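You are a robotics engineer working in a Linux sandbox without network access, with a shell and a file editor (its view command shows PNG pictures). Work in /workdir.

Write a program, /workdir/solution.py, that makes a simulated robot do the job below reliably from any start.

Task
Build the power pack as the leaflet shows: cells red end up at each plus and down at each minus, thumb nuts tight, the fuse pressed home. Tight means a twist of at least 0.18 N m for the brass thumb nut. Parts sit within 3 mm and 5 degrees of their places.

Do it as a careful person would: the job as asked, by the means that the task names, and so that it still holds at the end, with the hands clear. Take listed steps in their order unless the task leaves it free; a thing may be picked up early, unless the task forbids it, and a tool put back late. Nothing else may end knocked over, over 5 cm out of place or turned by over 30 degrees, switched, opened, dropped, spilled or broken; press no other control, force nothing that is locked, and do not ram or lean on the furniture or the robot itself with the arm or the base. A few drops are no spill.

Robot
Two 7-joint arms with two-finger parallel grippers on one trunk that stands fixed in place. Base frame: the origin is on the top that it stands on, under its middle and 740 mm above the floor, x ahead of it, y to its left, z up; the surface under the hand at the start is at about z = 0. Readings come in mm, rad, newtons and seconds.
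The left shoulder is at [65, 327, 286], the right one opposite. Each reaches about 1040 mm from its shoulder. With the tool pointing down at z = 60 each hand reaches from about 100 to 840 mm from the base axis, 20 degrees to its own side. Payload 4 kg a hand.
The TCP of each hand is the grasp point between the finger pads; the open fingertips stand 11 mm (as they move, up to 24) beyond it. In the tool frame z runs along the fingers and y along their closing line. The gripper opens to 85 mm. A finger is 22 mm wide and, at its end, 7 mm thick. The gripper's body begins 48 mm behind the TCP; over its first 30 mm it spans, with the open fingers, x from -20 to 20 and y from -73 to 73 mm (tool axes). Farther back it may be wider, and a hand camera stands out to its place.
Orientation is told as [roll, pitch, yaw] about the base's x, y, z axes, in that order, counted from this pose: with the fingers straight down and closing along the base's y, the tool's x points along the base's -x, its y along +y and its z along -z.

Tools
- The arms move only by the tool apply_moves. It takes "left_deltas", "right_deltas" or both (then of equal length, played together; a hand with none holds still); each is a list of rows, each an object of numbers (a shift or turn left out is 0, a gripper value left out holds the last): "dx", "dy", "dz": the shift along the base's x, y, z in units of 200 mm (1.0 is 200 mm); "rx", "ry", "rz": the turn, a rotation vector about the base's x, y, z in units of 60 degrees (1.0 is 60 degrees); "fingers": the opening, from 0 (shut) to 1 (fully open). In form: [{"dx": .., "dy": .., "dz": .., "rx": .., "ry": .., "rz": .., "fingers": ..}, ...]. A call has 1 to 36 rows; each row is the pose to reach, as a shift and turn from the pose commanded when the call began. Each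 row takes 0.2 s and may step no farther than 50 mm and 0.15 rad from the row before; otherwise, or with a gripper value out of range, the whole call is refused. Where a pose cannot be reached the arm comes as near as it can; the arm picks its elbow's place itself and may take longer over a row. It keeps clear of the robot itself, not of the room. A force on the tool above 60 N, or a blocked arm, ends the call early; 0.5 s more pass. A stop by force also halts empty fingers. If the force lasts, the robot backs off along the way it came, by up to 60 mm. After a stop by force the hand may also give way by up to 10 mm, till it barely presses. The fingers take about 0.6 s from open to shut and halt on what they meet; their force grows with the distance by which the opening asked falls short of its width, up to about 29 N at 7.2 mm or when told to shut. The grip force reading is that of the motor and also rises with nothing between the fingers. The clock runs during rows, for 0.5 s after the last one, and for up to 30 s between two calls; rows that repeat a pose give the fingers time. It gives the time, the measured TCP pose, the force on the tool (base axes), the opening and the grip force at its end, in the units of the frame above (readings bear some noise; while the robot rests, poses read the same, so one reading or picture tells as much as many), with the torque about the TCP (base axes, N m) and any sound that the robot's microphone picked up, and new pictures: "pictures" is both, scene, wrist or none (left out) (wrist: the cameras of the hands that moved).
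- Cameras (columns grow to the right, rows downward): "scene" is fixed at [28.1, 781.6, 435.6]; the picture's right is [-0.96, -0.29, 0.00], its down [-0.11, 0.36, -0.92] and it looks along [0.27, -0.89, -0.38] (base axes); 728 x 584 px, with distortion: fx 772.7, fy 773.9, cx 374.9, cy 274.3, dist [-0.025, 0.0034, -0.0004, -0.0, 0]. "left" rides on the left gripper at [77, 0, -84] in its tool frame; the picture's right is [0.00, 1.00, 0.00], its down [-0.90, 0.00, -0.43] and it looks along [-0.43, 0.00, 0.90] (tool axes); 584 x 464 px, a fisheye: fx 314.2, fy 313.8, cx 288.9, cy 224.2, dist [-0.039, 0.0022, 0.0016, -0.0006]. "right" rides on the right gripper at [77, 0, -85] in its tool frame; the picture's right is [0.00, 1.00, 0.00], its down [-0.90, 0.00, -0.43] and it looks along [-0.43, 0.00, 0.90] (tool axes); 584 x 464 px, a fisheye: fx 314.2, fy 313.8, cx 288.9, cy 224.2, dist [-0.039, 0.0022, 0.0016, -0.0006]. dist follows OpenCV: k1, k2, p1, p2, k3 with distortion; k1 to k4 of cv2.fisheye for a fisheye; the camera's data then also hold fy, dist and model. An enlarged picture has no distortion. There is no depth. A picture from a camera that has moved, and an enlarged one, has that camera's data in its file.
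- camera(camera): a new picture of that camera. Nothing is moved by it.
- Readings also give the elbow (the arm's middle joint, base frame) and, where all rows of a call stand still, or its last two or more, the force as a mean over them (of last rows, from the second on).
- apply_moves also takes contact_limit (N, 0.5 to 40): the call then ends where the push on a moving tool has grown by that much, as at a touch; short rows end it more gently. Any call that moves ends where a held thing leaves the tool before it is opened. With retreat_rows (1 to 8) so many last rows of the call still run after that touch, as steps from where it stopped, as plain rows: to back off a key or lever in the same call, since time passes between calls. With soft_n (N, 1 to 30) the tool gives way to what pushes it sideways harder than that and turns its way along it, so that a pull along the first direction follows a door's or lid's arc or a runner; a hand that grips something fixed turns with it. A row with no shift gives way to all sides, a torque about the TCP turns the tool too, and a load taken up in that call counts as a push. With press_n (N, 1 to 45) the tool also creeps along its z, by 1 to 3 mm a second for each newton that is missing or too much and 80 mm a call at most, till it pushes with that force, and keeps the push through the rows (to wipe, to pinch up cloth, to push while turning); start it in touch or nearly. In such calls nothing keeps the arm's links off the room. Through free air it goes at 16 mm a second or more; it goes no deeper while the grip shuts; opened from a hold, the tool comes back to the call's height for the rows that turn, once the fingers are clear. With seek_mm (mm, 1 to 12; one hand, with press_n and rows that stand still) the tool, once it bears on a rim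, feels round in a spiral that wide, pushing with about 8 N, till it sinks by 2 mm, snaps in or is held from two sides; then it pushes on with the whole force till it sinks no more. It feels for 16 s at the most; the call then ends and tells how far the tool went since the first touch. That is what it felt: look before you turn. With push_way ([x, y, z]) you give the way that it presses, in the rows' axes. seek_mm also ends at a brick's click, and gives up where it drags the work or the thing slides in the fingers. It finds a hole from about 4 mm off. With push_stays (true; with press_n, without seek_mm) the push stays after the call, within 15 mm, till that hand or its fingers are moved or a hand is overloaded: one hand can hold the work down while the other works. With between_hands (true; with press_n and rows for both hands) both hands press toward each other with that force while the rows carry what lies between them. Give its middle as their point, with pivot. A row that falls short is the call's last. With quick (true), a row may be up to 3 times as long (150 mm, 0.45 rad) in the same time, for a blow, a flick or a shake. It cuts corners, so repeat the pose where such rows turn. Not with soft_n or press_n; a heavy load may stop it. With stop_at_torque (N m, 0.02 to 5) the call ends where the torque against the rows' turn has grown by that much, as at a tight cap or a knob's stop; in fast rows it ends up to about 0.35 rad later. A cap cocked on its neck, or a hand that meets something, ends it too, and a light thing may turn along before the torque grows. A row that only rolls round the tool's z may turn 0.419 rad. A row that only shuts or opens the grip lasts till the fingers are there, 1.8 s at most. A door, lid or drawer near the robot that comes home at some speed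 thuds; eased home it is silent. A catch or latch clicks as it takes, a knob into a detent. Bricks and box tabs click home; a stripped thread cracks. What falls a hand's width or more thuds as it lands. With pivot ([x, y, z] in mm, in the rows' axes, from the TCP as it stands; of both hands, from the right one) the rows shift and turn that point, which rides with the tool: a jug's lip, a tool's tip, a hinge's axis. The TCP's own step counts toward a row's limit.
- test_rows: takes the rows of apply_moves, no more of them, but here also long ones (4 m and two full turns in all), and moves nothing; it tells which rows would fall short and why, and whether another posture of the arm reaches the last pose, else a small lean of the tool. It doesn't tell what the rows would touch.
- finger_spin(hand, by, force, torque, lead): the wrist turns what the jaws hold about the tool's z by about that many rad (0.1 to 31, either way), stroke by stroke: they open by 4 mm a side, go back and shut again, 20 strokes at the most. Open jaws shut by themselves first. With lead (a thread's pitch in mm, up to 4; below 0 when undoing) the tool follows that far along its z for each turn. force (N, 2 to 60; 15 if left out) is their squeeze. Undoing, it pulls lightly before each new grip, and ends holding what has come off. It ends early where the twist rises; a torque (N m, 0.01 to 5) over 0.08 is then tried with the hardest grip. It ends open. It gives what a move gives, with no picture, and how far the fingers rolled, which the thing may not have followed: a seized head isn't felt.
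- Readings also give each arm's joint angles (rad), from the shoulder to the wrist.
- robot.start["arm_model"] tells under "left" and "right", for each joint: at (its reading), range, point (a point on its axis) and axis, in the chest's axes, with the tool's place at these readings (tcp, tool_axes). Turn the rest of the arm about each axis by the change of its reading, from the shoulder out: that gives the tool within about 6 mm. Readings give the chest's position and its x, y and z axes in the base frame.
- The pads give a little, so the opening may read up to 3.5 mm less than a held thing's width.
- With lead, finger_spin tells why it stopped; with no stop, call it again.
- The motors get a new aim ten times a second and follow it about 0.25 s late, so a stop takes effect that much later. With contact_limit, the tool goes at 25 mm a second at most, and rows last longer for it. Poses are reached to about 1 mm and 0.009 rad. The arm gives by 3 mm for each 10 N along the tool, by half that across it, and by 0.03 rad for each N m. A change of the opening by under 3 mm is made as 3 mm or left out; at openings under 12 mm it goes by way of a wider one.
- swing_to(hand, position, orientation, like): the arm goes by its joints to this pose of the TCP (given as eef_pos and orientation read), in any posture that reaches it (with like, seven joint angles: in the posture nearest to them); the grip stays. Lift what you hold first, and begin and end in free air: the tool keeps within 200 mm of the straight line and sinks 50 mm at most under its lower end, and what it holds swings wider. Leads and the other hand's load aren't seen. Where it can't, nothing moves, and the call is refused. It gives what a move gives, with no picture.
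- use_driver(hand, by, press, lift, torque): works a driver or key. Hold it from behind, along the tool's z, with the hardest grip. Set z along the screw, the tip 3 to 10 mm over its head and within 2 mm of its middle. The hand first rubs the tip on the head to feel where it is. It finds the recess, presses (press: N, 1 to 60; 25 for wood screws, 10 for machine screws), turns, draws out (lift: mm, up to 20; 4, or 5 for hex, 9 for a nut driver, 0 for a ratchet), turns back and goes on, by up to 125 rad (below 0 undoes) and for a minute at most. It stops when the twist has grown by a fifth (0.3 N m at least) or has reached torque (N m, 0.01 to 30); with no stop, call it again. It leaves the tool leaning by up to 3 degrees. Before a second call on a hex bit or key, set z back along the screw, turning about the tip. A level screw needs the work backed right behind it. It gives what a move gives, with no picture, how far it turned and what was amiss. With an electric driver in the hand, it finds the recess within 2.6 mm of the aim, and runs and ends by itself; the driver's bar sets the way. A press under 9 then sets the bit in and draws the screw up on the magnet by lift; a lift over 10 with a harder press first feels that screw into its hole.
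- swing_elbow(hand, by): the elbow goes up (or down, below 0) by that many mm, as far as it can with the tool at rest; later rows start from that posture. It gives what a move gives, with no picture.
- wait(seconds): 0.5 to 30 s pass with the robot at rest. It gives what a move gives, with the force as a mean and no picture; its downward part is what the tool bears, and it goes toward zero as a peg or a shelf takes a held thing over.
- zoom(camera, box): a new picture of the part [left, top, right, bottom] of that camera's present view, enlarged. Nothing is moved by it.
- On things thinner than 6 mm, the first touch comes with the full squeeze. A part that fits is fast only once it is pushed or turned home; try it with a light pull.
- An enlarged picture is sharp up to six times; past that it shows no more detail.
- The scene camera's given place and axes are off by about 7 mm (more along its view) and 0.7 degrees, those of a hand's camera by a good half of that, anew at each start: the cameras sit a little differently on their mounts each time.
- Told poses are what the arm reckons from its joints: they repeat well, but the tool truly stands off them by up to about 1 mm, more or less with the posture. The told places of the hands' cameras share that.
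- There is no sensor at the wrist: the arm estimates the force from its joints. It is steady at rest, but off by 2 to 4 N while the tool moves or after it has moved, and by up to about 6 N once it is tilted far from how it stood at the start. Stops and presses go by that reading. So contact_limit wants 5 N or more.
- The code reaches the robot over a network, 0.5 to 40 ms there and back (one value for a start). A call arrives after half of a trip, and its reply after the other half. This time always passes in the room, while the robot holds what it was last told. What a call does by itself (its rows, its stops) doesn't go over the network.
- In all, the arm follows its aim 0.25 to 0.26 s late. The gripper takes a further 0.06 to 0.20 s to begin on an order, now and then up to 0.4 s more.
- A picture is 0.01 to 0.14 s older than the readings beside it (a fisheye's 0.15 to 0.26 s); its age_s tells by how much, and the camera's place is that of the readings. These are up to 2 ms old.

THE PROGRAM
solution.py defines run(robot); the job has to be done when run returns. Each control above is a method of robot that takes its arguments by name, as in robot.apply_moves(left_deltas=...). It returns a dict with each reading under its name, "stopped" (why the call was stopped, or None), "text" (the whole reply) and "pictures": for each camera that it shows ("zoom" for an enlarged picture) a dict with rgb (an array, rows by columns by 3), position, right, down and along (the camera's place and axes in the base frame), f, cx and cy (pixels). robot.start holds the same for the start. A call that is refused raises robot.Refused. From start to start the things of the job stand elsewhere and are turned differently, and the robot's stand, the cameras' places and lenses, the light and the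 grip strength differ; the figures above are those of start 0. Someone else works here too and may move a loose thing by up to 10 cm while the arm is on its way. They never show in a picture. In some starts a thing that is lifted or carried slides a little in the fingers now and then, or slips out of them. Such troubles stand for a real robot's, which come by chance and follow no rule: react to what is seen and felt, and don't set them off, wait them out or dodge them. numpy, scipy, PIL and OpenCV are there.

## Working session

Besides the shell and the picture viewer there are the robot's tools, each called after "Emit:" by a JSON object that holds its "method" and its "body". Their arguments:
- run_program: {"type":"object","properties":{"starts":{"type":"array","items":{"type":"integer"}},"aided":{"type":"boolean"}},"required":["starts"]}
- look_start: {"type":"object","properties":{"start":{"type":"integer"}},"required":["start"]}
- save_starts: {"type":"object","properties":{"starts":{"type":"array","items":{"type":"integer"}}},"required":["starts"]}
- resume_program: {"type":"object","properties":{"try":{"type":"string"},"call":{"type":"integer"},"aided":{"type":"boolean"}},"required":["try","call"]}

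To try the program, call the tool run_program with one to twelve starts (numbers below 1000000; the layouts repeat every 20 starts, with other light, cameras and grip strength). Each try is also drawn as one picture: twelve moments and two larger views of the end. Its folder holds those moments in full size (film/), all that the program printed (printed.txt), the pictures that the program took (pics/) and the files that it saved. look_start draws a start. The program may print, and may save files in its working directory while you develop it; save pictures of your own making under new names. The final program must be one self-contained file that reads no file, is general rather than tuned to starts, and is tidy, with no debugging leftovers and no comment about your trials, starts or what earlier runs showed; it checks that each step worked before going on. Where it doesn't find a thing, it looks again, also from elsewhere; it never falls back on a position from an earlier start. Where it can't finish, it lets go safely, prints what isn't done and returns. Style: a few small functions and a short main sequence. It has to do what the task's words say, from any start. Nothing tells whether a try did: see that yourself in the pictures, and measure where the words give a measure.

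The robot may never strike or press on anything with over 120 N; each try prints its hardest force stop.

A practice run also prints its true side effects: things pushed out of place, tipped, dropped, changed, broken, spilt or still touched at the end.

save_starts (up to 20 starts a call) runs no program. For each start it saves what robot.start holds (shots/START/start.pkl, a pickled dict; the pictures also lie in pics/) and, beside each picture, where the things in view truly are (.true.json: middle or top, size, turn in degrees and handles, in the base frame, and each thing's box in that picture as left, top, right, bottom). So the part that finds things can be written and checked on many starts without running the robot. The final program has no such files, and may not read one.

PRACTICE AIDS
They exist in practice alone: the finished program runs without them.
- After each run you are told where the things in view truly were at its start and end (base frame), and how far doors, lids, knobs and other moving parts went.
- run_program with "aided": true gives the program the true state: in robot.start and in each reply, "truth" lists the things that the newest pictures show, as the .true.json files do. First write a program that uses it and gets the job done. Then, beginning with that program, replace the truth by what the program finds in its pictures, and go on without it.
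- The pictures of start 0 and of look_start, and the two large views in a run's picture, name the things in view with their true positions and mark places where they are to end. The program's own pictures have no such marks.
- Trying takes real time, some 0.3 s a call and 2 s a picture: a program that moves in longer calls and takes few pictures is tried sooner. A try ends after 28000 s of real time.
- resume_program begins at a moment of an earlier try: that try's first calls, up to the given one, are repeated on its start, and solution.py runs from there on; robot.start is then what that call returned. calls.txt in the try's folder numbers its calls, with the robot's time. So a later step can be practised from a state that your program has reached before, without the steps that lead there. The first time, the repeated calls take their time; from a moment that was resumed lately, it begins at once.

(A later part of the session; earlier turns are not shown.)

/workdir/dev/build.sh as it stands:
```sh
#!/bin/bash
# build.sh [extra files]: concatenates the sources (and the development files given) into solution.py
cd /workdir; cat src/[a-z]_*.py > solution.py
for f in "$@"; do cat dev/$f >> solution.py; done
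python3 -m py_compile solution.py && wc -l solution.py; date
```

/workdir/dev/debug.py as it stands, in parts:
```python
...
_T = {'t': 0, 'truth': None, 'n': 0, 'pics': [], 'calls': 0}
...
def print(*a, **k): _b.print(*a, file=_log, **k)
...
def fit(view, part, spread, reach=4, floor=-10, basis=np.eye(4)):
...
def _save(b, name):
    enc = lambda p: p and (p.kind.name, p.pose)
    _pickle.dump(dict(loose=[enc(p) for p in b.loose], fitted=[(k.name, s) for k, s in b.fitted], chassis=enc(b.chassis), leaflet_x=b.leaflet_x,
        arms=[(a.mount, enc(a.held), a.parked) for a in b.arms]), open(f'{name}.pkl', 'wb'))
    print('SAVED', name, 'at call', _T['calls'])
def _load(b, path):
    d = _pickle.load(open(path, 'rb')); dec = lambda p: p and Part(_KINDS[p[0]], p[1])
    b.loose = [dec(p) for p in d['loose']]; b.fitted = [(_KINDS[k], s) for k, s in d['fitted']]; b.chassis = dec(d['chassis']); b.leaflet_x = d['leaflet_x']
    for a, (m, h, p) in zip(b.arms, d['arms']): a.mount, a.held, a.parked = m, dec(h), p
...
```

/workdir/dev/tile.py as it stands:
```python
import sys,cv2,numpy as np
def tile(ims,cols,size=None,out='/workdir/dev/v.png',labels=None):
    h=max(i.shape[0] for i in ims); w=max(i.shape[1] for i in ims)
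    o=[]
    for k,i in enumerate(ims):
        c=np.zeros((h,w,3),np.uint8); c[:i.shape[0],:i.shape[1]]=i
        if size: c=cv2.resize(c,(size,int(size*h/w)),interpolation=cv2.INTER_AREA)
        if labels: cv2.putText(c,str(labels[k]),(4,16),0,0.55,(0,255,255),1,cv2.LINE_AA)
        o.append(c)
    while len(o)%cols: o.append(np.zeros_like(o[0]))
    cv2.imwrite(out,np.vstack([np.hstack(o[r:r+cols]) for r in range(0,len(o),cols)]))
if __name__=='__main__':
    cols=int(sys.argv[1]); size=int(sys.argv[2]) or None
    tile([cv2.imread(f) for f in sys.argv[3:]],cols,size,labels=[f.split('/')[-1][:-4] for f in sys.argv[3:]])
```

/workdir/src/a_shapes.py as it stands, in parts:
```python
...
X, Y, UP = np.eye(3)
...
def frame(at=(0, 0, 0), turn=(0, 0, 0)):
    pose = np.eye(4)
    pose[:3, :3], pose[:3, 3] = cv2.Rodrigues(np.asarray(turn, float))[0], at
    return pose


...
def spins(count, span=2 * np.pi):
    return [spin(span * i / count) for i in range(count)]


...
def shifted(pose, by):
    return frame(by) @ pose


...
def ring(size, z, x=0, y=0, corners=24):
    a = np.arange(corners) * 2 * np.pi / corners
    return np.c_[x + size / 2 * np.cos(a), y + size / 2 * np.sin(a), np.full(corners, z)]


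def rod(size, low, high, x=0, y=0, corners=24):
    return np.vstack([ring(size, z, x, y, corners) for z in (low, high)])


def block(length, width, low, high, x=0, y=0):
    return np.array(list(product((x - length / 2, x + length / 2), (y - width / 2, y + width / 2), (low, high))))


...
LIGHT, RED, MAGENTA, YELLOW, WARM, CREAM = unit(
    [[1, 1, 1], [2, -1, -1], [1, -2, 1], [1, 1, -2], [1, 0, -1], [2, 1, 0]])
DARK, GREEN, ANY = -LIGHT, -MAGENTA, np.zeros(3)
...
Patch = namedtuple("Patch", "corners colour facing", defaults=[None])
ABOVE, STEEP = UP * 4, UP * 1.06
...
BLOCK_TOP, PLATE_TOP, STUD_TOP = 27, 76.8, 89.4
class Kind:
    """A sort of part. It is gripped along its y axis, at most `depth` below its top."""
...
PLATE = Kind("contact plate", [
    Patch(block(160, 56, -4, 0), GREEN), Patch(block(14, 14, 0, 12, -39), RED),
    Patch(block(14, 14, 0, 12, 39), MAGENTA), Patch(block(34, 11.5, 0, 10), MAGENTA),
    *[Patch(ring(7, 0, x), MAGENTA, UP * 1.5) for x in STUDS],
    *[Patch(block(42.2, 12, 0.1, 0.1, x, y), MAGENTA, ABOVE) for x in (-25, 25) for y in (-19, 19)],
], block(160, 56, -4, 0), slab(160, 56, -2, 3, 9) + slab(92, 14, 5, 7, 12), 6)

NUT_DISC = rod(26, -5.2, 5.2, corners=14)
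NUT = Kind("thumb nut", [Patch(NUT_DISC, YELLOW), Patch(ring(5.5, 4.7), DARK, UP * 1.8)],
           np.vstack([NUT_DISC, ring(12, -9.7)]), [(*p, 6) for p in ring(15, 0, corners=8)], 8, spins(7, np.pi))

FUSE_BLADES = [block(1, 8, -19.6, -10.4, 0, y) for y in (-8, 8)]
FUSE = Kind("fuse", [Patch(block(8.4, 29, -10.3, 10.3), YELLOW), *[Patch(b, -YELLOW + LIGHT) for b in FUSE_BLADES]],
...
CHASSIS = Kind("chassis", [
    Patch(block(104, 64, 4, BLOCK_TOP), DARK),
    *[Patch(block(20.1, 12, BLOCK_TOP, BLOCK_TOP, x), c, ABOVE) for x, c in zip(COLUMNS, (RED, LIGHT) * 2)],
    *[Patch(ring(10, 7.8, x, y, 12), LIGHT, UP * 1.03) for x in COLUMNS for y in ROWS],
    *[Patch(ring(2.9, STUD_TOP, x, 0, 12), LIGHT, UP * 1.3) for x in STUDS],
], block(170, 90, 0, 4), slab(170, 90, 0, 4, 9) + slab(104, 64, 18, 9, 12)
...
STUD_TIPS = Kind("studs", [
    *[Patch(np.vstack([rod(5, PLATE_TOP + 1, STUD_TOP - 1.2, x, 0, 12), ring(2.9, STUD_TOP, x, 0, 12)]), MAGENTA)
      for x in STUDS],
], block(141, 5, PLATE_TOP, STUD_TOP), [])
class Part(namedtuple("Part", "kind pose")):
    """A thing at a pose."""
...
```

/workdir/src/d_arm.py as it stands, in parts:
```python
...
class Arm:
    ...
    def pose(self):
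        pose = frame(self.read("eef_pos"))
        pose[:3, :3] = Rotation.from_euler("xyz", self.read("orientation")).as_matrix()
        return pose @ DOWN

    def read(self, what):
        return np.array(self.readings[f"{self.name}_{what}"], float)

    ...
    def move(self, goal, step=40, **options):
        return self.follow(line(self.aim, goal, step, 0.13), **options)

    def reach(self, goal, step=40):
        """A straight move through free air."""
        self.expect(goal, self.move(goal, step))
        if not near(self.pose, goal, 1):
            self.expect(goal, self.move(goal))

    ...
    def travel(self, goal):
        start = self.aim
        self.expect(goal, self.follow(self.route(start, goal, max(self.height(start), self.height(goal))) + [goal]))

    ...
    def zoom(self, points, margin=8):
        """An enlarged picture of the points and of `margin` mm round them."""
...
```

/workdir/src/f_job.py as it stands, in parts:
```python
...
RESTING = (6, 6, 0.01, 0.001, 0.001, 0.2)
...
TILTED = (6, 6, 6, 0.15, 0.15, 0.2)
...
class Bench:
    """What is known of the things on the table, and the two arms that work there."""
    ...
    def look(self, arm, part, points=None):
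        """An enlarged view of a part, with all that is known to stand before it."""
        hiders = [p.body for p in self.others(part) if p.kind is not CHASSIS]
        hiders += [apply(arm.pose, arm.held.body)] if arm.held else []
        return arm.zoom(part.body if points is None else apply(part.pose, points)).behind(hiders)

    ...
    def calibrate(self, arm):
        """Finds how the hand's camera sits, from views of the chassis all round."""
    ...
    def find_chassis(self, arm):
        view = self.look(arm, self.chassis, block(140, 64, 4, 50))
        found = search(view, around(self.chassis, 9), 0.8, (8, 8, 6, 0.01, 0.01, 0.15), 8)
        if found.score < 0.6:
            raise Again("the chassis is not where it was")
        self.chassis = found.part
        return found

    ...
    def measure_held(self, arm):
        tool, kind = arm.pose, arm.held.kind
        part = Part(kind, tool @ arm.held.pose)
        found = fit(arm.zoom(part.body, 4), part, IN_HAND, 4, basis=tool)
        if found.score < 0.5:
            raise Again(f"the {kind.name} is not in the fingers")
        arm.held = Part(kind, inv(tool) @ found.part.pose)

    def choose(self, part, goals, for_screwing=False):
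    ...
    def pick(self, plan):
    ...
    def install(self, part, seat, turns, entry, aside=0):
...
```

```bash
cd /workdir/runs/011*; cut -c1-220 log.txt; python3 ../../dev/tile.py 3 500 fit*.jpg
```

```text
PLATE
  #4 381.9 r apply n1  p[391.8 -86.2 128.1] o[ -0.7  -9.2 -69.1] F[-0.4  0.8 -0.7] M[-0.15 -0.01 -0.19] w67.7/0.0
  #5 383.7 r apply n6  p[ 430.  -249.5  127.2] o[  0.  -10.  -89.9] F[-0.8 -0.1  0.7] M[0.01 0.   0.06] w67.7/0.1
  fit1 contact plate s=0.97 at[ 428.74 -265.84   24.23] d[-1.26  0.16  0.23] turn[0. 0. 0.] z[ 0. -0.  1.]
  fit2 contact plate s=0.97 at[ 428.73 -266.01   24.02] d[-0.01 -0.03  0.  ] turn[-0.  0.  0.] z[ 0. -0.  1.]
  fit3 contact plate s=0.97 at[ 428.74 -265.84   24.24] d[0.   0.   0.01] turn[ 0.  0. -0.] z[ 0. -0.  1.]
  #7 384.9 r apply n2  p[ 428.5 -262.    51.6] o[  0.  -10.1 -89.8] F[-0.6  0.3  0.3] M[-0.1  -0.01  0.  ] w67.7/0.0
  #8 386.0 r apply n2 {'contact_limit': 7} p[ 428.9 -264.2   39.6] o[  0.  -10.  -89.8] F[-0.8 -0.1  0.7] M[ 0.06 -0.02  0.06] w67.7/0.0
  #9 387.6 r apply n1  p[ 429.  -264.    39.6] o[  0.1 -10.  -89.9] F[-0.7 -0.3  0.7] M[ 0.03 -0.01  0.08] w56.1/27.7
  #10 388.7 r apply n3  p[ 429.  -264.2   64.5] o[  0.1 -10.  -89.9] F[-1.6  0.7 -1.2] M[-0.17 -0.27 -0.1 ] w56.1/27.6
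  #11 391.2 r apply n9  p[434.2   7.9 131.5] o[ -0.1  -9.7 -68.9] F[-2.   0.8 -0.5] M[-0.11 -0.33 -0.01] w56.1/27.4
  fit4 chassis s=0.97 at[365.81 -22.54  -0.96] d[ 0.26 -1.61 -1.17] turn[-0.1 -0.1  0.3] z[-0. -0.  1.]
  #13 393.0 r apply n2  p[364.8 -19.5 131.6] o[  0.3  -9.9 -69. ] F[-0.4  0.7 -0.8] M[-0.23 -0.04 -0.1 ] w56.1/28.1
  fit5 contact plate s=0.96 at[364.25 -20.22 116.19] d[ 1.45 -0.85 -0.43] turn[ 0.  -0.3  0.1] z[-0.  0.  1.]
  #15 394.6 r apply n1  p[366.7 -22.  111. ] o[  0.2  -9.9 -68.5] F[-0.4  1.4  0.5] M[-0.27  0.09  0.05] w56.1/27.8
  #16 395.9 r apply n3 {'contact_limit': 8} p[366.8 -21.9  92.3] o[  0.3  -9.9 -68.6] F[ 0.6 -0.4  5.1] M[-0.04  0.35  0.01] w56.1/27.7
inserted [0.5 0.1 1. ]
  #17 397.6 r apply n1  p[366.8 -22.   92.2] o[  0.2  -9.9 -68.5] F[0.9 0.  1.1] M[0.01 0.35 0.02] w65.3/0.2
  #18 398.9 r apply n3  p[366.5 -22.6 128.3] o[  0.3  -9.9 -68.5] F[-0.5  0.2 -0.8] M[ 0.04  0.13 -0.05] w65.3/0.0
  fit6 contact plate s=0.95 at[366.13 -23.07  76.41] d[ 0.41 -0.41  0.57] turn[-0.2 -0.1 -0. ] z[-0.  0.  1.]
seated [[-0.    0.    1.  ]
 [ 0.53  0.23 77.37]]
SAVED plate at call 19
```

View /workdir/dev/v.png

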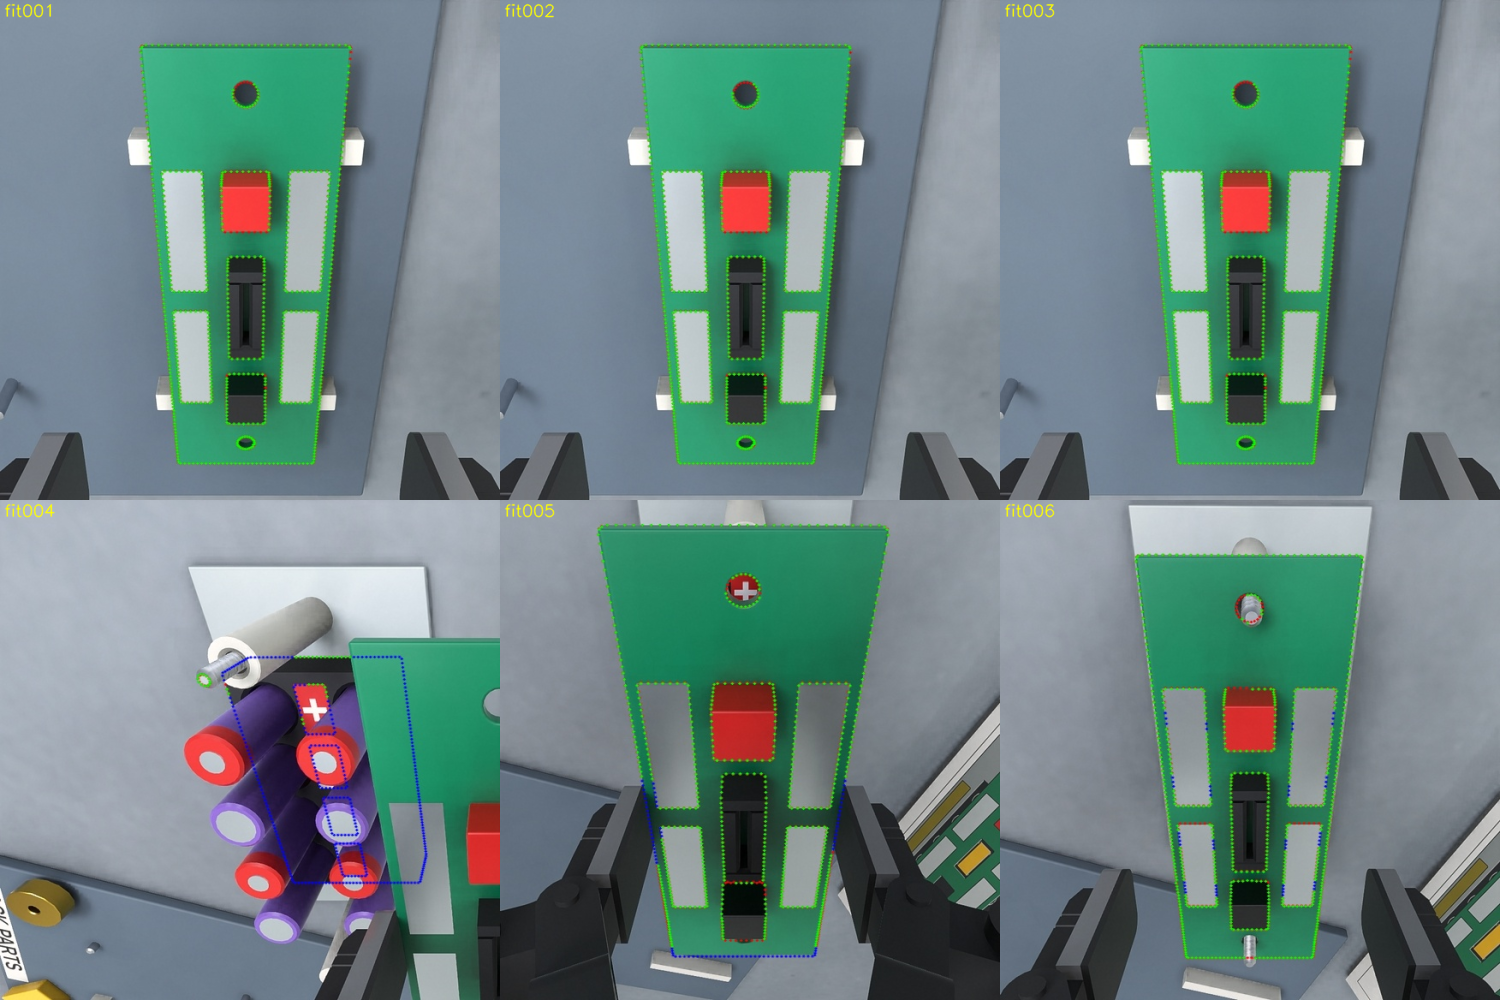

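```bash
cd /workdir; python3 - <<'E'
p='src/a_shapes.py'; s=open(p).read()
s=s.replace('''    Patch(block(104, 64, 4, BLOCK_TOP), DARK),
''','''    Patch(block(104, 64, 4, BLOCK_TOP), DARK), Patch(block(170, 90, 0, 4), ANY),
''')
open(p,'w').write(s)
E
cat > dev/exp3.py <<'E'
def truth_of(name):
    return [(t['centre'], t['yaw'], t['tilt']) for t in _T['truth'] if name in t['name']]
def run(robot):
    b = Bench(robot); _load(b, '/workdir/runs/011_start8/plate.pkl'); b.leaflet_x = 505
    part = [p for p in b.loose if p.kind is NUT][0]
    seat = frame((-68, 0, STUD_TOP + 9.7))
    plan = b.choose(part, [b.chassis.pose @ seat @ t for t in spins(2)], True)
    seat = inv(b.chassis.pose) @ plan.goal
    arm = b.pick(plan)
    tool = b.chassis.pose @ seat @ inv(arm.held.pose)
    arm.travel(shifted(tool, UP * 30))
    plate = Part(PLATE, b.chassis.pose @ frame((0, 0, PLATE_TOP)))
    f = fit(b.look(arm, plate), plate, TILTED, 4)
    studs = Part(STUD_TIPS, b.chassis.pose)
    v = b.look(arm, studs, rod(20, PLATE_TOP, STUD_TOP, -68))
    f = fit(v, studs, RESTING, 4)
    b.chassis = Part(CHASSIS, f.part.pose)
    b.measure_held(arm)
    tool = b.chassis.pose @ seat @ inv(arm.held.pose)
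    print('tool', tool[:3, 3], 'held', arm.held.at)
    arm.reach(shifted(tool, UP * 5))
    _save(b, 'nut_over')
    arm.move(shifted(tool, UP * -8), 2, contact_limit=6)
    print('down', arm.pose[:3, 3] - tool[:3, 3])
    b.measure_held(arm)
    print(truth_of('nut'))
    _save(b, 'nut_on')
    robot.zoom(camera='scene', box=[0, 0, 728, 584])
E
dev/build.sh debug.py exp3.py; tail -1 runs/011*/calls.txt
```

```text
863 solution.py
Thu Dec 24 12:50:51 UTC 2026
334 398.9 s zoom
```

Emit:
{"method": "resume_program", "body": {"try": "011_start8", "call": 333, "aided": true}}

```text
start 8: the program crashed; ended at 420 s after 15 calls; force stops 0; side effects: pp nut0 is still touched; picture: runs/012_start8/film.png
truly, at the start (base frame, mm): power pack chassis middle [367.0, -23.0, 45.0], turned -69.0 degrees; pack cell middle [224.0, 274.0, 41.0], turned 28.0 degrees; pack cell middle [258.0, 218.0, 41.0], turned -85.0 degrees; pack cell middle [302.0, 292.0, 41.0], turned -85.0 degrees; pack cell middle [307.0, 222.0, 41.0], turned -85.0 degrees; pack cell middle [352.0, 296.0, 41.0], turned -85.0 degrees; pack cell middle [357.0, 226.0, 41.0], turned -85.0 degrees; pack cell middle [402.0, 300.0, 41.0], turned -85.0 degrees; pack cell middle [407.0, 230.0, 41.0], turned -85.0 degrees; contact plate middle [430.0, -266.0, 28.0], turned -90.0 degrees; spacer tube middle [335.0, -216.0, 42.0], turned -90.0 degrees; spacer tube middle [335.0, -316.0, 42.0], turned -90.0 degrees; brass thumb nut middle [228.0, -156.0, 16.0], turned -133.0 degrees; brass thumb nut middle [236.0, -316.0, 16.0], turned -100.0 degrees; yellow fuse middle [210.0, -264.0, 13.0], turned -142.0 degrees; power pack leaflet middle [602.0, 20.0, 133.0], turned -90.0 degrees
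truly, at the end (base frame, mm): power pack chassis middle [367.0, -23.0, 45.0], turned -69.0 degrees; pack cell middle [364.0, -64.0, 40.0], turned -109.0 degrees; pack cell middle [355.0, -41.0, 40.0], turned -140.0 degrees; pack cell middle [346.0, -17.0, 40.0], turned 159.0 degrees; pack cell middle [338.0, 6.0, 40.0], turned -124.0 degrees; contact plate middle [367.0, -24.0, 81.0], turned -69.0 degrees; brass thumb nut middle [341.0, 40.0, 129.0], turned -105.0 degrees; brass thumb nut middle [236.0, -316.0, 16.0], turned -100.0 degrees; yellow fuse middle [210.0, -264.0, 13.0], turned -142.0 degrees; power pack leaflet middle [602.0, 20.0, 133.0], turned -90.0 degrees; pack cells board middle [330.0, 259.0, 12.0], turned -85.0 degrees; pack parts board middle [335.0, -266.0, 14.0], turned -90.0 degrees
Traceback (most recent call last):
  File "solution.py", line 853, in run
    b.measure_held(arm)
    ~~~~~~~~~~~~~~^^^^^
  File "solution.py", line 709, in measure_held
    raise Again(f"the {kind.name} is not in the fingers")
<run_path>.Again: the thumb nut is not in the fingers
```

```bash
cd /workdir/runs/012*; cut -c1-220 log.txt; python3 ../../dev/tile.py 3 500 fit00[13-9].jpg
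```

```text
  #3 405.5 r apply n28  p[ 164.9 -599.9  329.7] o[  0.    0.2 108.7] F[-0.1  0.3 -0.3] M[-0.12 -0.08 -0.06] w65.3/0.1
  #5 406.5 l apply n1  p[165.4 600.3 329.8] o[   0.     0.1 -108.8] F[-1.6  0.6  0.2] M[-0.08 -0.2   0.16] w36.7/0.0
  #6 413.2 l apply n31  p[ 228.2 -156.3  130.1] o[ 0.1  0.  77.1] F[-1.   0.2  0.5] M[ 0.01 -0.07 -0.01] w36.7/0.0
  fit1 thumb nut s=0.74 at[ 223.59 -154.54   15.24] d[-4.41  1.46 -2.76] turn[ 0.  -0.   8.1] z[-0. -0.  1.]
  fit2 thumb nut s=0.14 at[ 233.39 -154.07   18.04] d[-1.61  1.93  0.04] turn[-0.  -0.  -0.7] z[-0.  0.  1.]
  fit3 thumb nut s=0.10 at[ 231.79 -149.16   17.02] d[ 0.29  0.78 -0.98] turn[ 0.  -0.   1.2] z[-0. -0.  1.]
  fit4 thumb nut s=0.41 at[ 224.2  -151.75   17.4 ] d[-0.3  -1.81 -0.6 ] turn[0.  0.  7.1] z[ 0. -0.  1.]
  fit5 thumb nut s=0.72 at[ 223.58 -154.55   15.27] d[ 2.58  1.45 -2.73] turn[ 0.  -0.   8.2] z[-0. -0.  1.]
  fit6 thumb nut s=0.71 at[ 223.57 -154.57   15.32] d[-0.93  7.49 -2.68] turn[ 0. -0.  8.] z[-0. -0.  1.]
  fit7 thumb nut s=0.12 at[ 232.2  -161.65   18.94] d[0.7  0.41 0.94] turn[0.  0.  1.3] z[ 0. -0.  1.]
  fit8 thumb nut s=0.60 at[ 223.2  -155.54   17.7 ] d[-0.23 -0.04 -0.  ] turn[ 0.  -0.   1.2] z[-0. -0.  1.]
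  fit9 thumb nut s=0.69 at[ 223.55 -154.63   15.44] d[-0.04 -0.09  0.21] turn[ 1.2 -1.1  0.4] z[-0.02 -0.02  1.  ]
  fit10 thumb nut s=0.68 at[ 223.54 -154.69   15.61] d[-4.46  1.31 -2.39] turn[ 1.2 -1.3  7.9] z[-0.02 -0.02  1.  ]
  #8 414.7 l apply n3  p[ 223.2 -155.2   48.8] o[ 0.1  0.2 85.3] F[-1.3  1.5  0.3] M[-0.22 -0.26  0.1 ] w36.7/0.0
  #9 415.7 l apply n2 {'contact_limit': 7} p[ 223.4 -154.8   35.6] o[ 0.1  0.2 85.3] F[-0.8 -0.5  1.4] M[ 0.12 -0.17  0.09] w36.7/0.0
  #10 416.8 l apply n1  p[ 223.6 -154.7   35.5] o[ 0.3 -0.3 85.3] F[-1.  -0.6  0.6] M[ 0.03 -0.29  0.13] w24.8/28.4
  #11 417.9 l apply n3  p[ 223.7 -154.3   61.8] o[ 0.2 -0.3 85.3] F[-0.9 -0.3 -0.2] M[ 0.14 -0.2   0.14] w24.8/27.7
  #12 420.1 l apply n8  p[341.1  40.7 148.6] o[ -0.1  -0.5 111.4] F[-0.9  0.8 -0.1] M[-0.08 -0.22 -0.01] w24.8/28.0
  fit11 contact plate s=0.92 at[362.63 -25.6   74.83] d[-3.08 -2.94 -1.01] turn[-0.4  0.4 -0. ] z[0.01 0.01 1.  ]
  fit12 studs s=0.00 at[365.81 -22.54  -0.96] d[0. 0. 0.] turn[0. 0. 0.] z[-0. -0.  1.]
  fit13 thumb nut s=0.11 at[340.99  41.37 127.75] d[-0.44 -0.11  0.59] turn[-0.   0.9 -0. ] z[-0.01  0.01  1.  ]
```

View /workdir/dev/v.png

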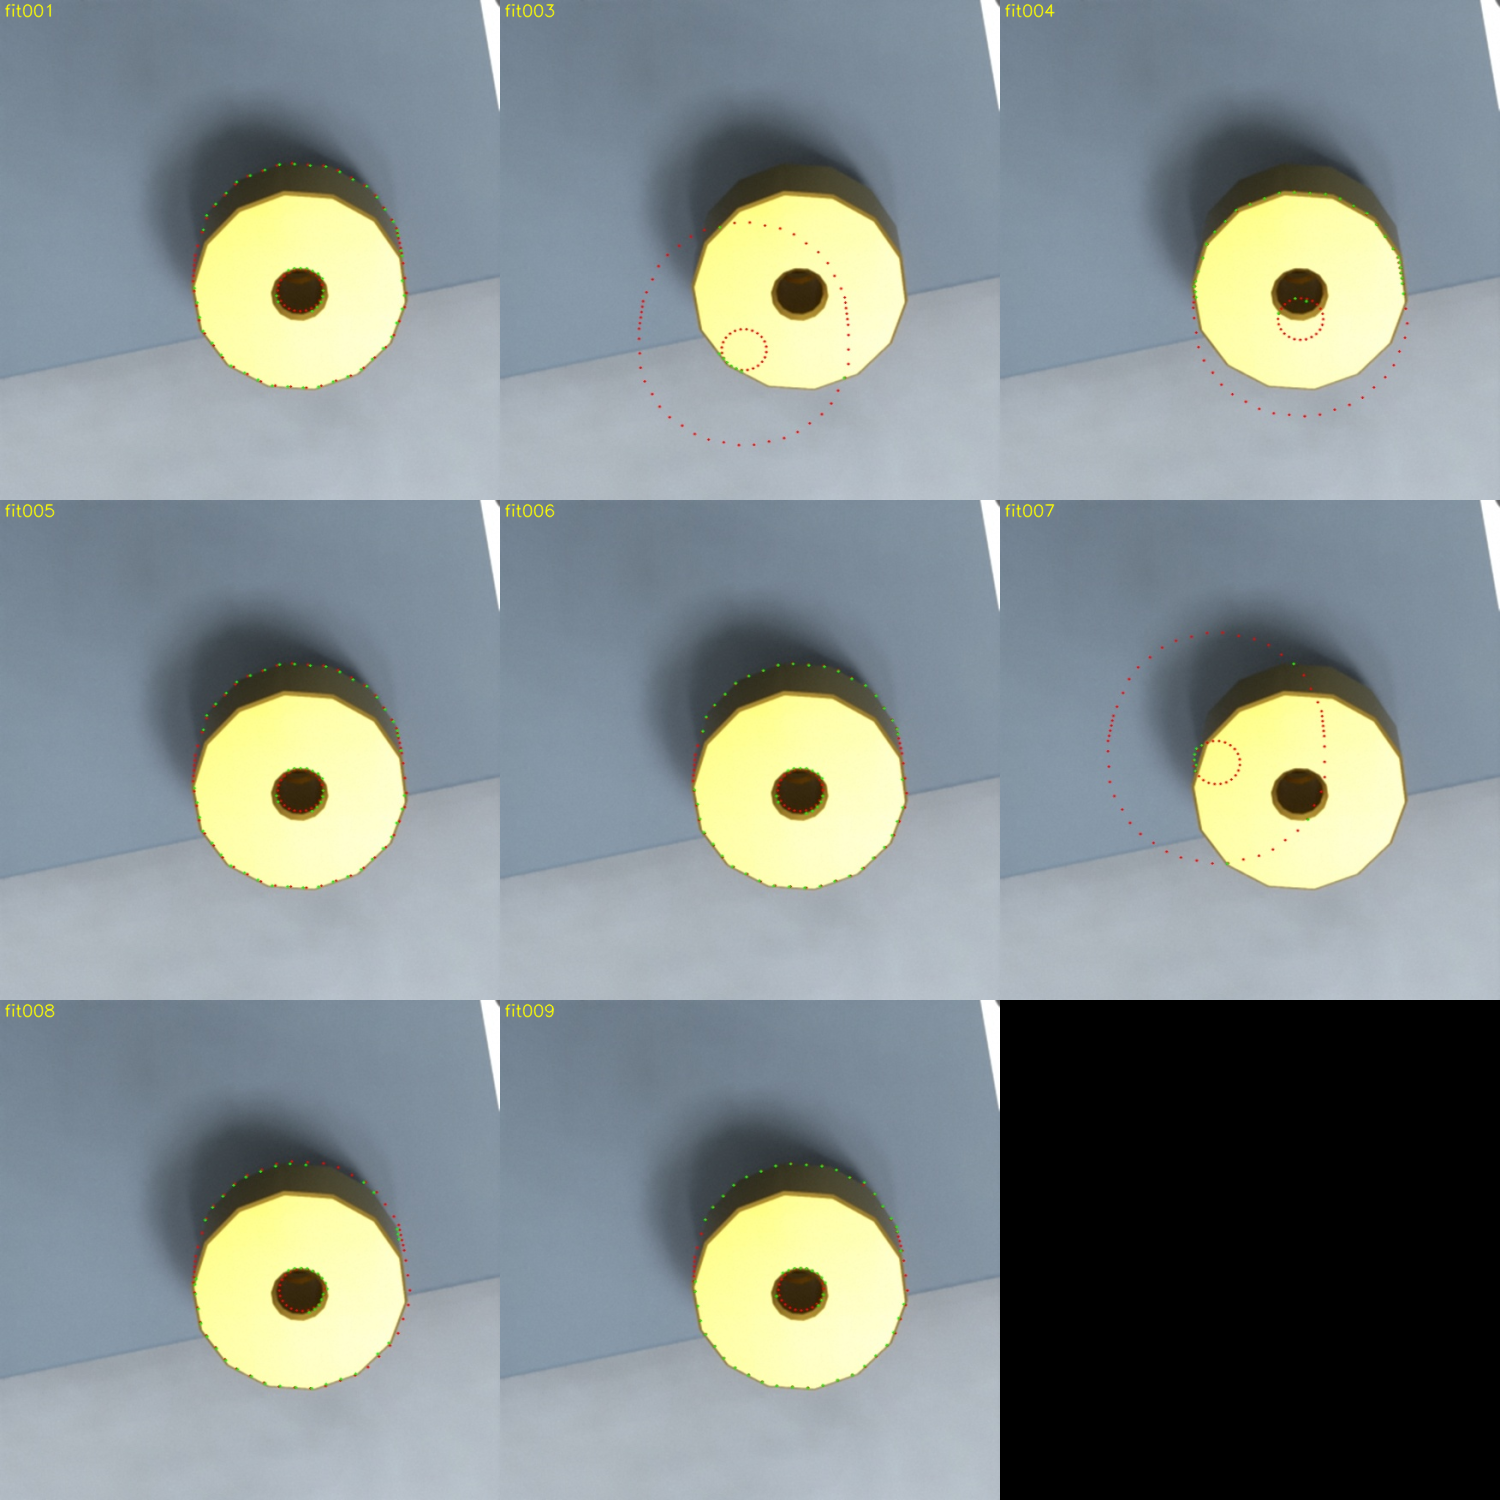

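```bash
cd /workdir/runs/012*; python3 ../../dev/tile.py 3 520 fit01[123].jpg
```

```text
(no output)
```

View /workdir/dev/v.png

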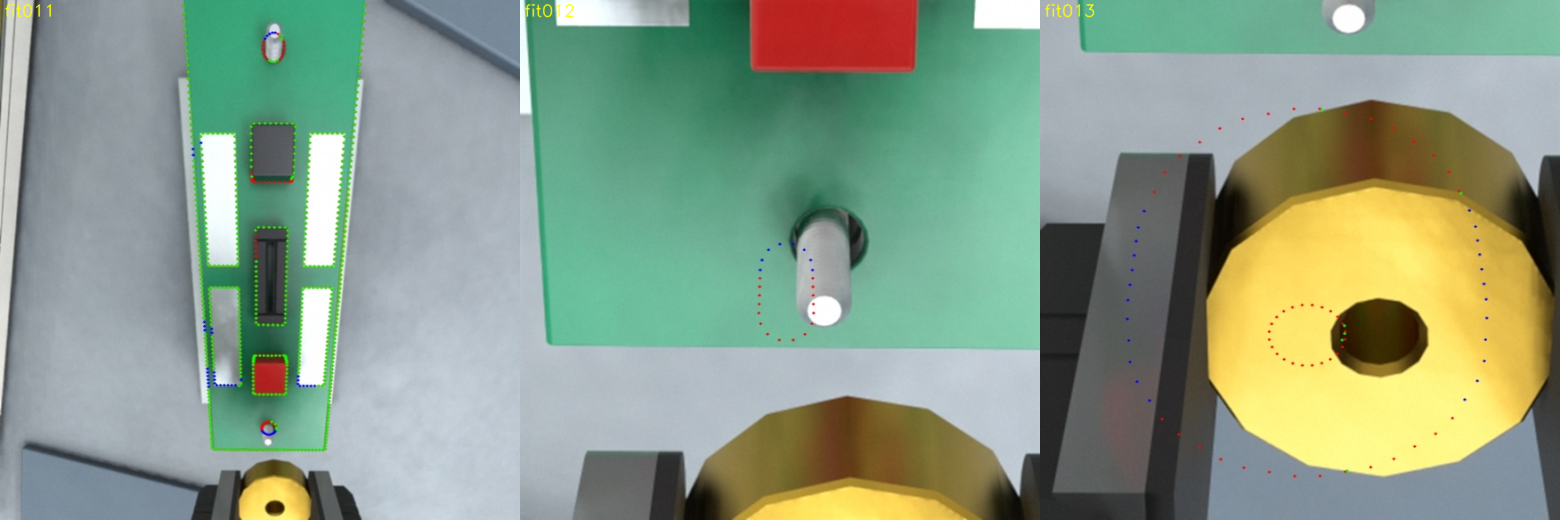

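```bash
cd /workdir; python3 - <<'E'
p='src/a_shapes.py'; s=open(p).read()
a=s.index('NUT_DISC ='); b=s.index('FUSE_BLADES =')
s=s[:a]+'''NUT_DISC = np.vstack([rod(26, -4.7, 4.7, corners=14), rod(25, -5.2, 5.2, corners=14)])
NUT = Kind("thumb nut", [
    Patch(NUT_DISC, YELLOW), Patch(ring(25, 5.2, corners=14), ANY, ABOVE), Patch(ring(6.6, 5.2, corners=14), DARK, ABOVE),
], np.vstack([NUT_DISC, ring(12, -9.7)]), [(*p, 6) for p in ring(15, 0, corners=8)], 8, spins(7, np.pi))

'''+s[b:]
open(p,'w').write(s)
E
cat > dev/exp3.py <<'E'
def truth_of(name):
    return [(t['centre'], t['yaw'], t['tilt']) for t in _T['truth'] if name in t['name']]
def run(robot):
    b = Bench(robot); _load(b, '/workdir/runs/009_start8/tubes.pkl'); b.leaflet_x = 505
    for arm in b.arms: b.calibrate(arm)
    part = [p for p in b.loose if p.kind is PLATE][0]; print('PLATE')
    b.install(part, frame((0, 0, PLATE_TOP)), [np.eye(4)], STUD_TOP - PLATE_TOP + 4, 75)
    _save(b, 'plate')
    part = [p for p in b.loose if p.kind is NUT][0]
    seat = frame((-68, 0, STUD_TOP + 9.7))
    plan = b.choose(part, [b.chassis.pose @ seat @ t for t in spins(2)], True)
    seat = inv(b.chassis.pose) @ plan.goal
    arm = b.pick(plan)
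    tool = b.chassis.pose @ seat @ inv(arm.held.pose)
    arm.travel(shifted(tool, UP * 30))
    b.find_chassis(arm)
    studs = Part(STUD_TIPS, b.chassis.pose)
    v = b.look(arm, studs, rod(20, PLATE_TOP, STUD_TOP, -68))
    f = fit(v, studs, (3, 3, .01, .001, .001, .001), 4)
    b.chassis = Part(CHASSIS, f.part.pose)
    b.measure_held(arm)
    tool = b.chassis.pose @ seat @ inv(arm.held.pose)
    print('tool', tool[:3, 3], 'held', arm.held.at)
    arm.reach(shifted(tool, UP * 5))
    _save(b, 'nut_over')
    arm.move(shifted(tool, UP * -8), 2, contact_limit=6)
    print('down', arm.pose[:3, 3] - tool[:3, 3])
    b.measure_held(arm)
    print(truth_of('nut'))
    _save(b, 'nut_on')
E
dev/build.sh debug.py exp3.py
```

```text
866 solution.py
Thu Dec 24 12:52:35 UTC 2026
```

Emit:
{"method": "resume_program", "body": {"try": "009_start8", "call": 315, "aided": true}}

```text
start 8: the program crashed; ended at 402 s after 11 calls; force stops 0; side effects: none; picture: runs/013_start8/film.png
truly, at the start (base frame, mm): power pack chassis middle [367.0, -23.0, 45.0], turned -69.0 degrees; pack cell middle [224.0, 274.0, 41.0], turned 28.0 degrees; pack cell middle [258.0, 218.0, 41.0], turned -85.0 degrees; pack cell middle [302.0, 292.0, 41.0], turned -85.0 degrees; pack cell middle [307.0, 222.0, 41.0], turned -85.0 degrees; pack cell middle [352.0, 296.0, 41.0], turned -85.0 degrees; pack cell middle [357.0, 226.0, 41.0], turned -85.0 degrees; pack cell middle [402.0, 300.0, 41.0], turned -85.0 degrees; pack cell middle [407.0, 230.0, 41.0], turned -85.0 degrees; contact plate middle [430.0, -266.0, 28.0], turned -90.0 degrees; spacer tube middle [335.0, -216.0, 42.0], turned -90.0 degrees; spacer tube middle [335.0, -316.0, 42.0], turned -90.0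 degrees; brass thumb nut middle [228.0, -156.0, 16.0], turned -133.0 degrees; brass thumb nut middle [236.0, -316.0, 16.0], turned -100.0 degrees; yellow fuse middle [210.0, -264.0, 13.0], turned -142.0 degrees; power pack leaflet middle [602.0, 20.0, 133.0], turned -90.0 degrees
truly, at the end (base frame, mm): power pack chassis middle [367.0, -23.0, 45.0], turned -69.0 degrees; pack cell middle [388.0, -28.0, 40.0], turned -4.0 degrees; pack cell middle [398.0, -51.0, 40.0], turned -111.0 degrees; pack cell middle [364.0, -64.0, 40.0], turned -109.0 degrees; pack cell middle [380.0, -4.0, 40.0], turned -111.0 degrees; pack cell middle [355.0, -41.0, 40.0], turned -140.0 degrees; pack cell middle [371.0, 18.0, 40.0], turned -110.0 degrees; pack cell middle [346.0, -17.0, 40.0], turned 159.0 degrees; pack cell middle [338.0, 6.0, 40.0], turned -124.0 degrees; contact plate middle [430.0, -266.0, 28.0], turned -90.0 degrees; spacer tube middle [343.0, 40.0, 38.0], turned -71.0 degrees; spacer tube middle [392.0, -86.0, 38.0], turned -12.0 degrees; brass thumb nut middle [228.0, -156.0, 16.0], turned -133.0 degrees; brass thumb nut middle [236.0, -316.0, 16.0], turned -100.0 degrees; yellow fuse middle [210.0, -264.0, 13.0], turned -142.0 degrees; power pack leaflet middle [602.0, 20.0, 133.0], turned -90.0 degrees
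Traceback (most recent call last):
  File "solution.py", line 841, in run
    for arm in b.arms: b.calibrate(arm)
                       ~~~~~~~~~~~^^^^^
  File "solution.py", line 680, in calibrate
    raise Again("the chassis moved while the camera was measured")
<run_path>.Again: the chassis moved while the camera was measured
```

```bash
cd /workdir/runs/013*; cut -c1-200 log.txt | grep -v "n1[0-9]\|n[2-9][0-9]"; python3 ../../dev/tile.py 3 500 $(ls fit*.jpg | tail -6)
```

```text
  fit1 chassis s=0.50 at[368.84 -17.7   -4.61] d[ 3.3   3.23 -4.82] turn[-0.6  0.1 -0.1] z[0.   0.01 1.  ]
  fit2 chassis s=0.71 at[372.78 -27.95  -4.49] d[-1.77 -7.01 -4.7 ] turn[-0.5  0.1 -0.1] z[0.   0.01 1.  ]
  fit3 chassis s=0.48 at[367.08 -13.11  -4.66] d[-2.97  0.03 -4.86] turn[-0.6  0.1 -0.1] z[0.   0.01 1.  ]
  fit4 chassis s=0.48 at[367.08 -13.12  -4.66] d[ 6.03  0.02 -4.86] turn[-0.6  0.1 -0.1] z[0.   0.01 1.  ]
  fit5 chassis s=0.15 at[359.51 -21.4   -4.23] d[ 2.97 -0.47 -4.44] turn[-0.1  0.3 -0. ] z[ 0.01 -0.    1.  ]
  fit6 chassis s=0.31 at[363.17 -31.57  -2.53] d[ 2.12 -2.84 -2.74] turn[-0.  -0.3 -0.1] z[-0. -0.  1.]
  fit7 chassis s=0.71 at[372.78 -27.95  -4.49] d[ 2.73  0.78 -4.7 ] turn[-0.5  0.1 -0.1] z[0.   0.01 1.  ]
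  fit8 chassis s=0.68 at[368.46 -29.31  -0.35] d[-4.32 -1.37  4.14] turn[ 0.6 -0.3  0.3] z[-0. -0.  1.]
  fit9 chassis s=0.34 at[379.87 -24.87  -0.03] d[-1.91  3.07  4.46] turn[ 0.4 -0.1  0.3] z[-0. -0.  1.]
  fit10 chassis s=0.36 at[379.78 -24.91   0.11] d[ 2.5  -4.76  4.6 ] turn[ 0.4 -0.   0.3] z[0. 0. 1.]
  fit11 chassis s=0.41 at[365.17 -20.79  -1.05] d[-3.11 -0.64  3.45] turn[ 0.  -0.5  0.3] z[-0.01  0.01  1.  ]
  fit12 chassis s=0.68 at[368.46 -29.31  -0.35] d[ 4.68 -1.37  4.14] turn[ 0.6 -0.3  0.3] z[-0. -0.  1.]
  fit13 chassis s=0.68 at[368.46 -29.31  -0.35] d[0.18 6.43 4.14] turn[ 0.6 -0.3  0.3] z[-0. -0.  1.]
  fit14 chassis s=0.68 at[368.46 -29.31  -0.35] d[-8.82  6.43  4.14] turn[ 0.6 -0.3  0.3] z[-0. -0.  1.]
  fit15 chassis s=0.75 at[366.53 -24.19   0.37] d[-1.94  5.12  0.73] turn[-0.5  0.6 -0.5] z[0.01 0.   1.  ]
  fit16 chassis s=0.75 at[366.53 -24.19   0.39] d[-10.94   5.12   0.75] turn[-0.5  0.6 -0.5] z[0.01 0.   1.  ]
  fit17 chassis s=0.30 at[373.61 -21.5    0.67] d[0.65 0.01 1.02] turn[ 0.3  0.2 -0.5] z[-0.   -0.01  1.  ]
  fit18 chassis s=0.75 at[366.53 -24.19   0.37] d[ 2.56 -2.68  0.73] turn[-0.5  0.6 -0.5] z[0.01 0.   1.  ]
  fit19 chassis s=0.36 at[360.48 -26.49   1.15] d[1.02 2.82 1.5 ] turn[ 0.2 -0.3 -0.5] z[-0.01 -0.01  1.  ]
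  fit20 chassis s=0.12 at[362.34 -34.71  -4.68] d[-1.62  2.4  -4.33] turn[-0.   0.  -0.4] z[-0. -0.  1.]
  fit21 chassis s=0.38 at[372.47 -38.98   1.01] d[-0.5  -1.87  1.36] turn[ 0.   0.4 -0.8] z[ 0. -0.  1.]
  fit22 chassis s=0.68 at[367.8  -24.64   1.75] d[ 1.28 -0.45  1.36] turn[-0.3  0.2  0.8] z[0.01 0.01 1.  ]
  fit23 chassis s=0.37 at[374.61 -21.94   2.01] d[-0.92  2.26  1.62] turn[ 0.1 -0.1  0.8] z[0. 0. 1.]
  fit24 chassis s=0.68 at[367.8  -24.64   1.76] d[-3.22 -8.25  1.36] turn[-0.3  0.2  0.8] z[0.01 0.01 1.  ]
  fit25 chassis s=0.44 at[364.88 -14.92  -1.46] d[ 2.85  1.48 -1.85] turn[-0.4 -0.1  0.8] z[0.   0.01 1.  ]
  fit26 chassis s=0.33 at[359.01 -28.1    2.09] d[ 1.48 -3.9   1.7 ] turn[ 0.1 -0.2  0.9] z[0. 0. 1.]
  fit27 chassis s=0.33 at[359.01 -28.1    2.09] d[-3.02  3.89  1.69] turn[ 0.1 -0.2  0.9] z[0. 0. 1.]
  fit28 chassis s=0.68 at[367.8  -24.64   1.75] d[-3.22  7.34  1.36] turn[-0.3  0.2  0.8] z[0.01 0.01 1.  ]
mount [-3.33 -0.22 -3.37] [-0.   -0.01 -0.01] 0.6709704376970124
```

View /workdir/dev/v.png

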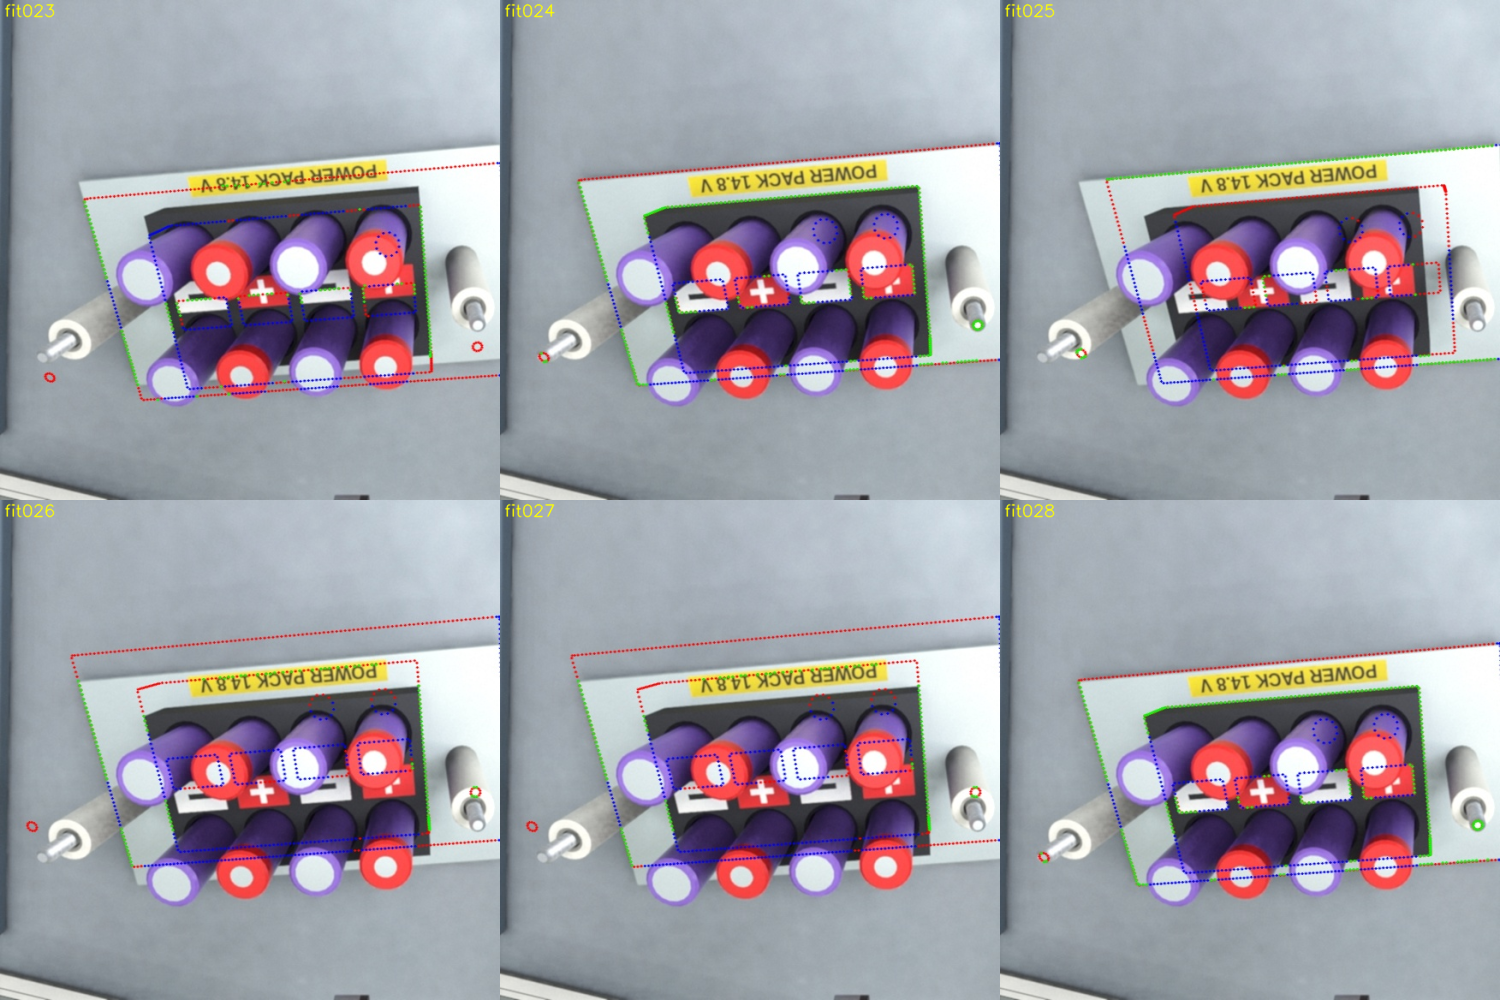

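```bash
cd /workdir; sed -i 's/Patch(block(170, 90, 0, 4), ANY)/Patch(block(170, 90, 4, 4), ANY)/' src/a_shapes.py; dev/build.sh debug.py exp3.py
```

```text
866 solution.py
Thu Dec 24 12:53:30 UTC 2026
```

Emit:
{"method": "resume_program", "body": {"try": "009_start8", "call": 315, "aided": true}}

```text
start 8: the program crashed; ended at 401 s after 11 calls; force stops 0; side effects: none; picture: runs/014_start8/film.png
truly, at the start (base frame, mm): power pack chassis middle [367.0, -23.0, 45.0], turned -69.0 degrees; pack cell middle [224.0, 274.0, 41.0], turned 28.0 degrees; pack cell middle [258.0, 218.0, 41.0], turned -85.0 degrees; pack cell middle [302.0, 292.0, 41.0], turned -85.0 degrees; pack cell middle [307.0, 222.0, 41.0], turned -85.0 degrees; pack cell middle [352.0, 296.0, 41.0], turned -85.0 degrees; pack cell middle [357.0, 226.0, 41.0], turned -85.0 degrees; pack cell middle [402.0, 300.0, 41.0], turned -85.0 degrees; pack cell middle [407.0, 230.0, 41.0], turned -85.0 degrees; contact plate middle [430.0, -266.0, 28.0], turned -90.0 degrees; spacer tube middle [335.0, -216.0, 42.0], turned -90.0 degrees; spacer tube middle [335.0, -316.0, 42.0], turned -90.0 degrees; brass thumb nut middle [228.0, -156.0, 16.0], turned -133.0 degrees; brass thumb nut middle [236.0, -316.0, 16.0], turned -100.0 degrees; yellow fuse middle [210.0, -264.0, 13.0], turned -142.0 degrees; power pack leaflet middle [602.0, 20.0, 133.0], turned -90.0 degrees
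truly, at the end (base frame, mm): power pack chassis middle [367.0, -23.0, 45.0], turned -69.0 degrees; pack cell middle [388.0, -28.0, 40.0], turned -4.0 degrees; pack cell middle [398.0, -51.0, 40.0], turned -111.0 degrees; pack cell middle [364.0, -64.0, 40.0], turned -109.0 degrees; pack cell middle [380.0, -4.0, 40.0], turned -111.0 degrees; pack cell middle [355.0, -41.0, 40.0], turned -140.0 degrees; pack cell middle [371.0, 18.0, 40.0], turned -110.0 degrees; pack cell middle [346.0, -17.0, 40.0], turned 159.0 degrees; pack cell middle [338.0, 6.0, 40.0], turned -124.0 degrees; contact plate middle [430.0, -266.0, 28.0], turned -90.0 degrees; spacer tube middle [343.0, 40.0, 38.0], turned -71.0 degrees; spacer tube middle [392.0, -86.0, 38.0], turned -12.0 degrees; brass thumb nut middle [228.0, -156.0, 16.0], turned -133.0 degrees; brass thumb nut middle [236.0, -316.0, 16.0], turned -100.0 degrees; yellow fuse middle [210.0, -264.0, 13.0], turned -142.0 degrees; power pack leaflet middle [602.0, 20.0, 133.0], turned -90.0 degrees
Traceback (most recent call last):
  File "solution.py", line 841, in run
    for arm in b.arms: b.calibrate(arm)
                       ~~~~~~~~~~~^^^^^
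  File "solution.py", line 680, in calibrate
    raise Again("the chassis moved while the camera was measured")
<run_path>.Again: the chassis moved while the camera was measured
```

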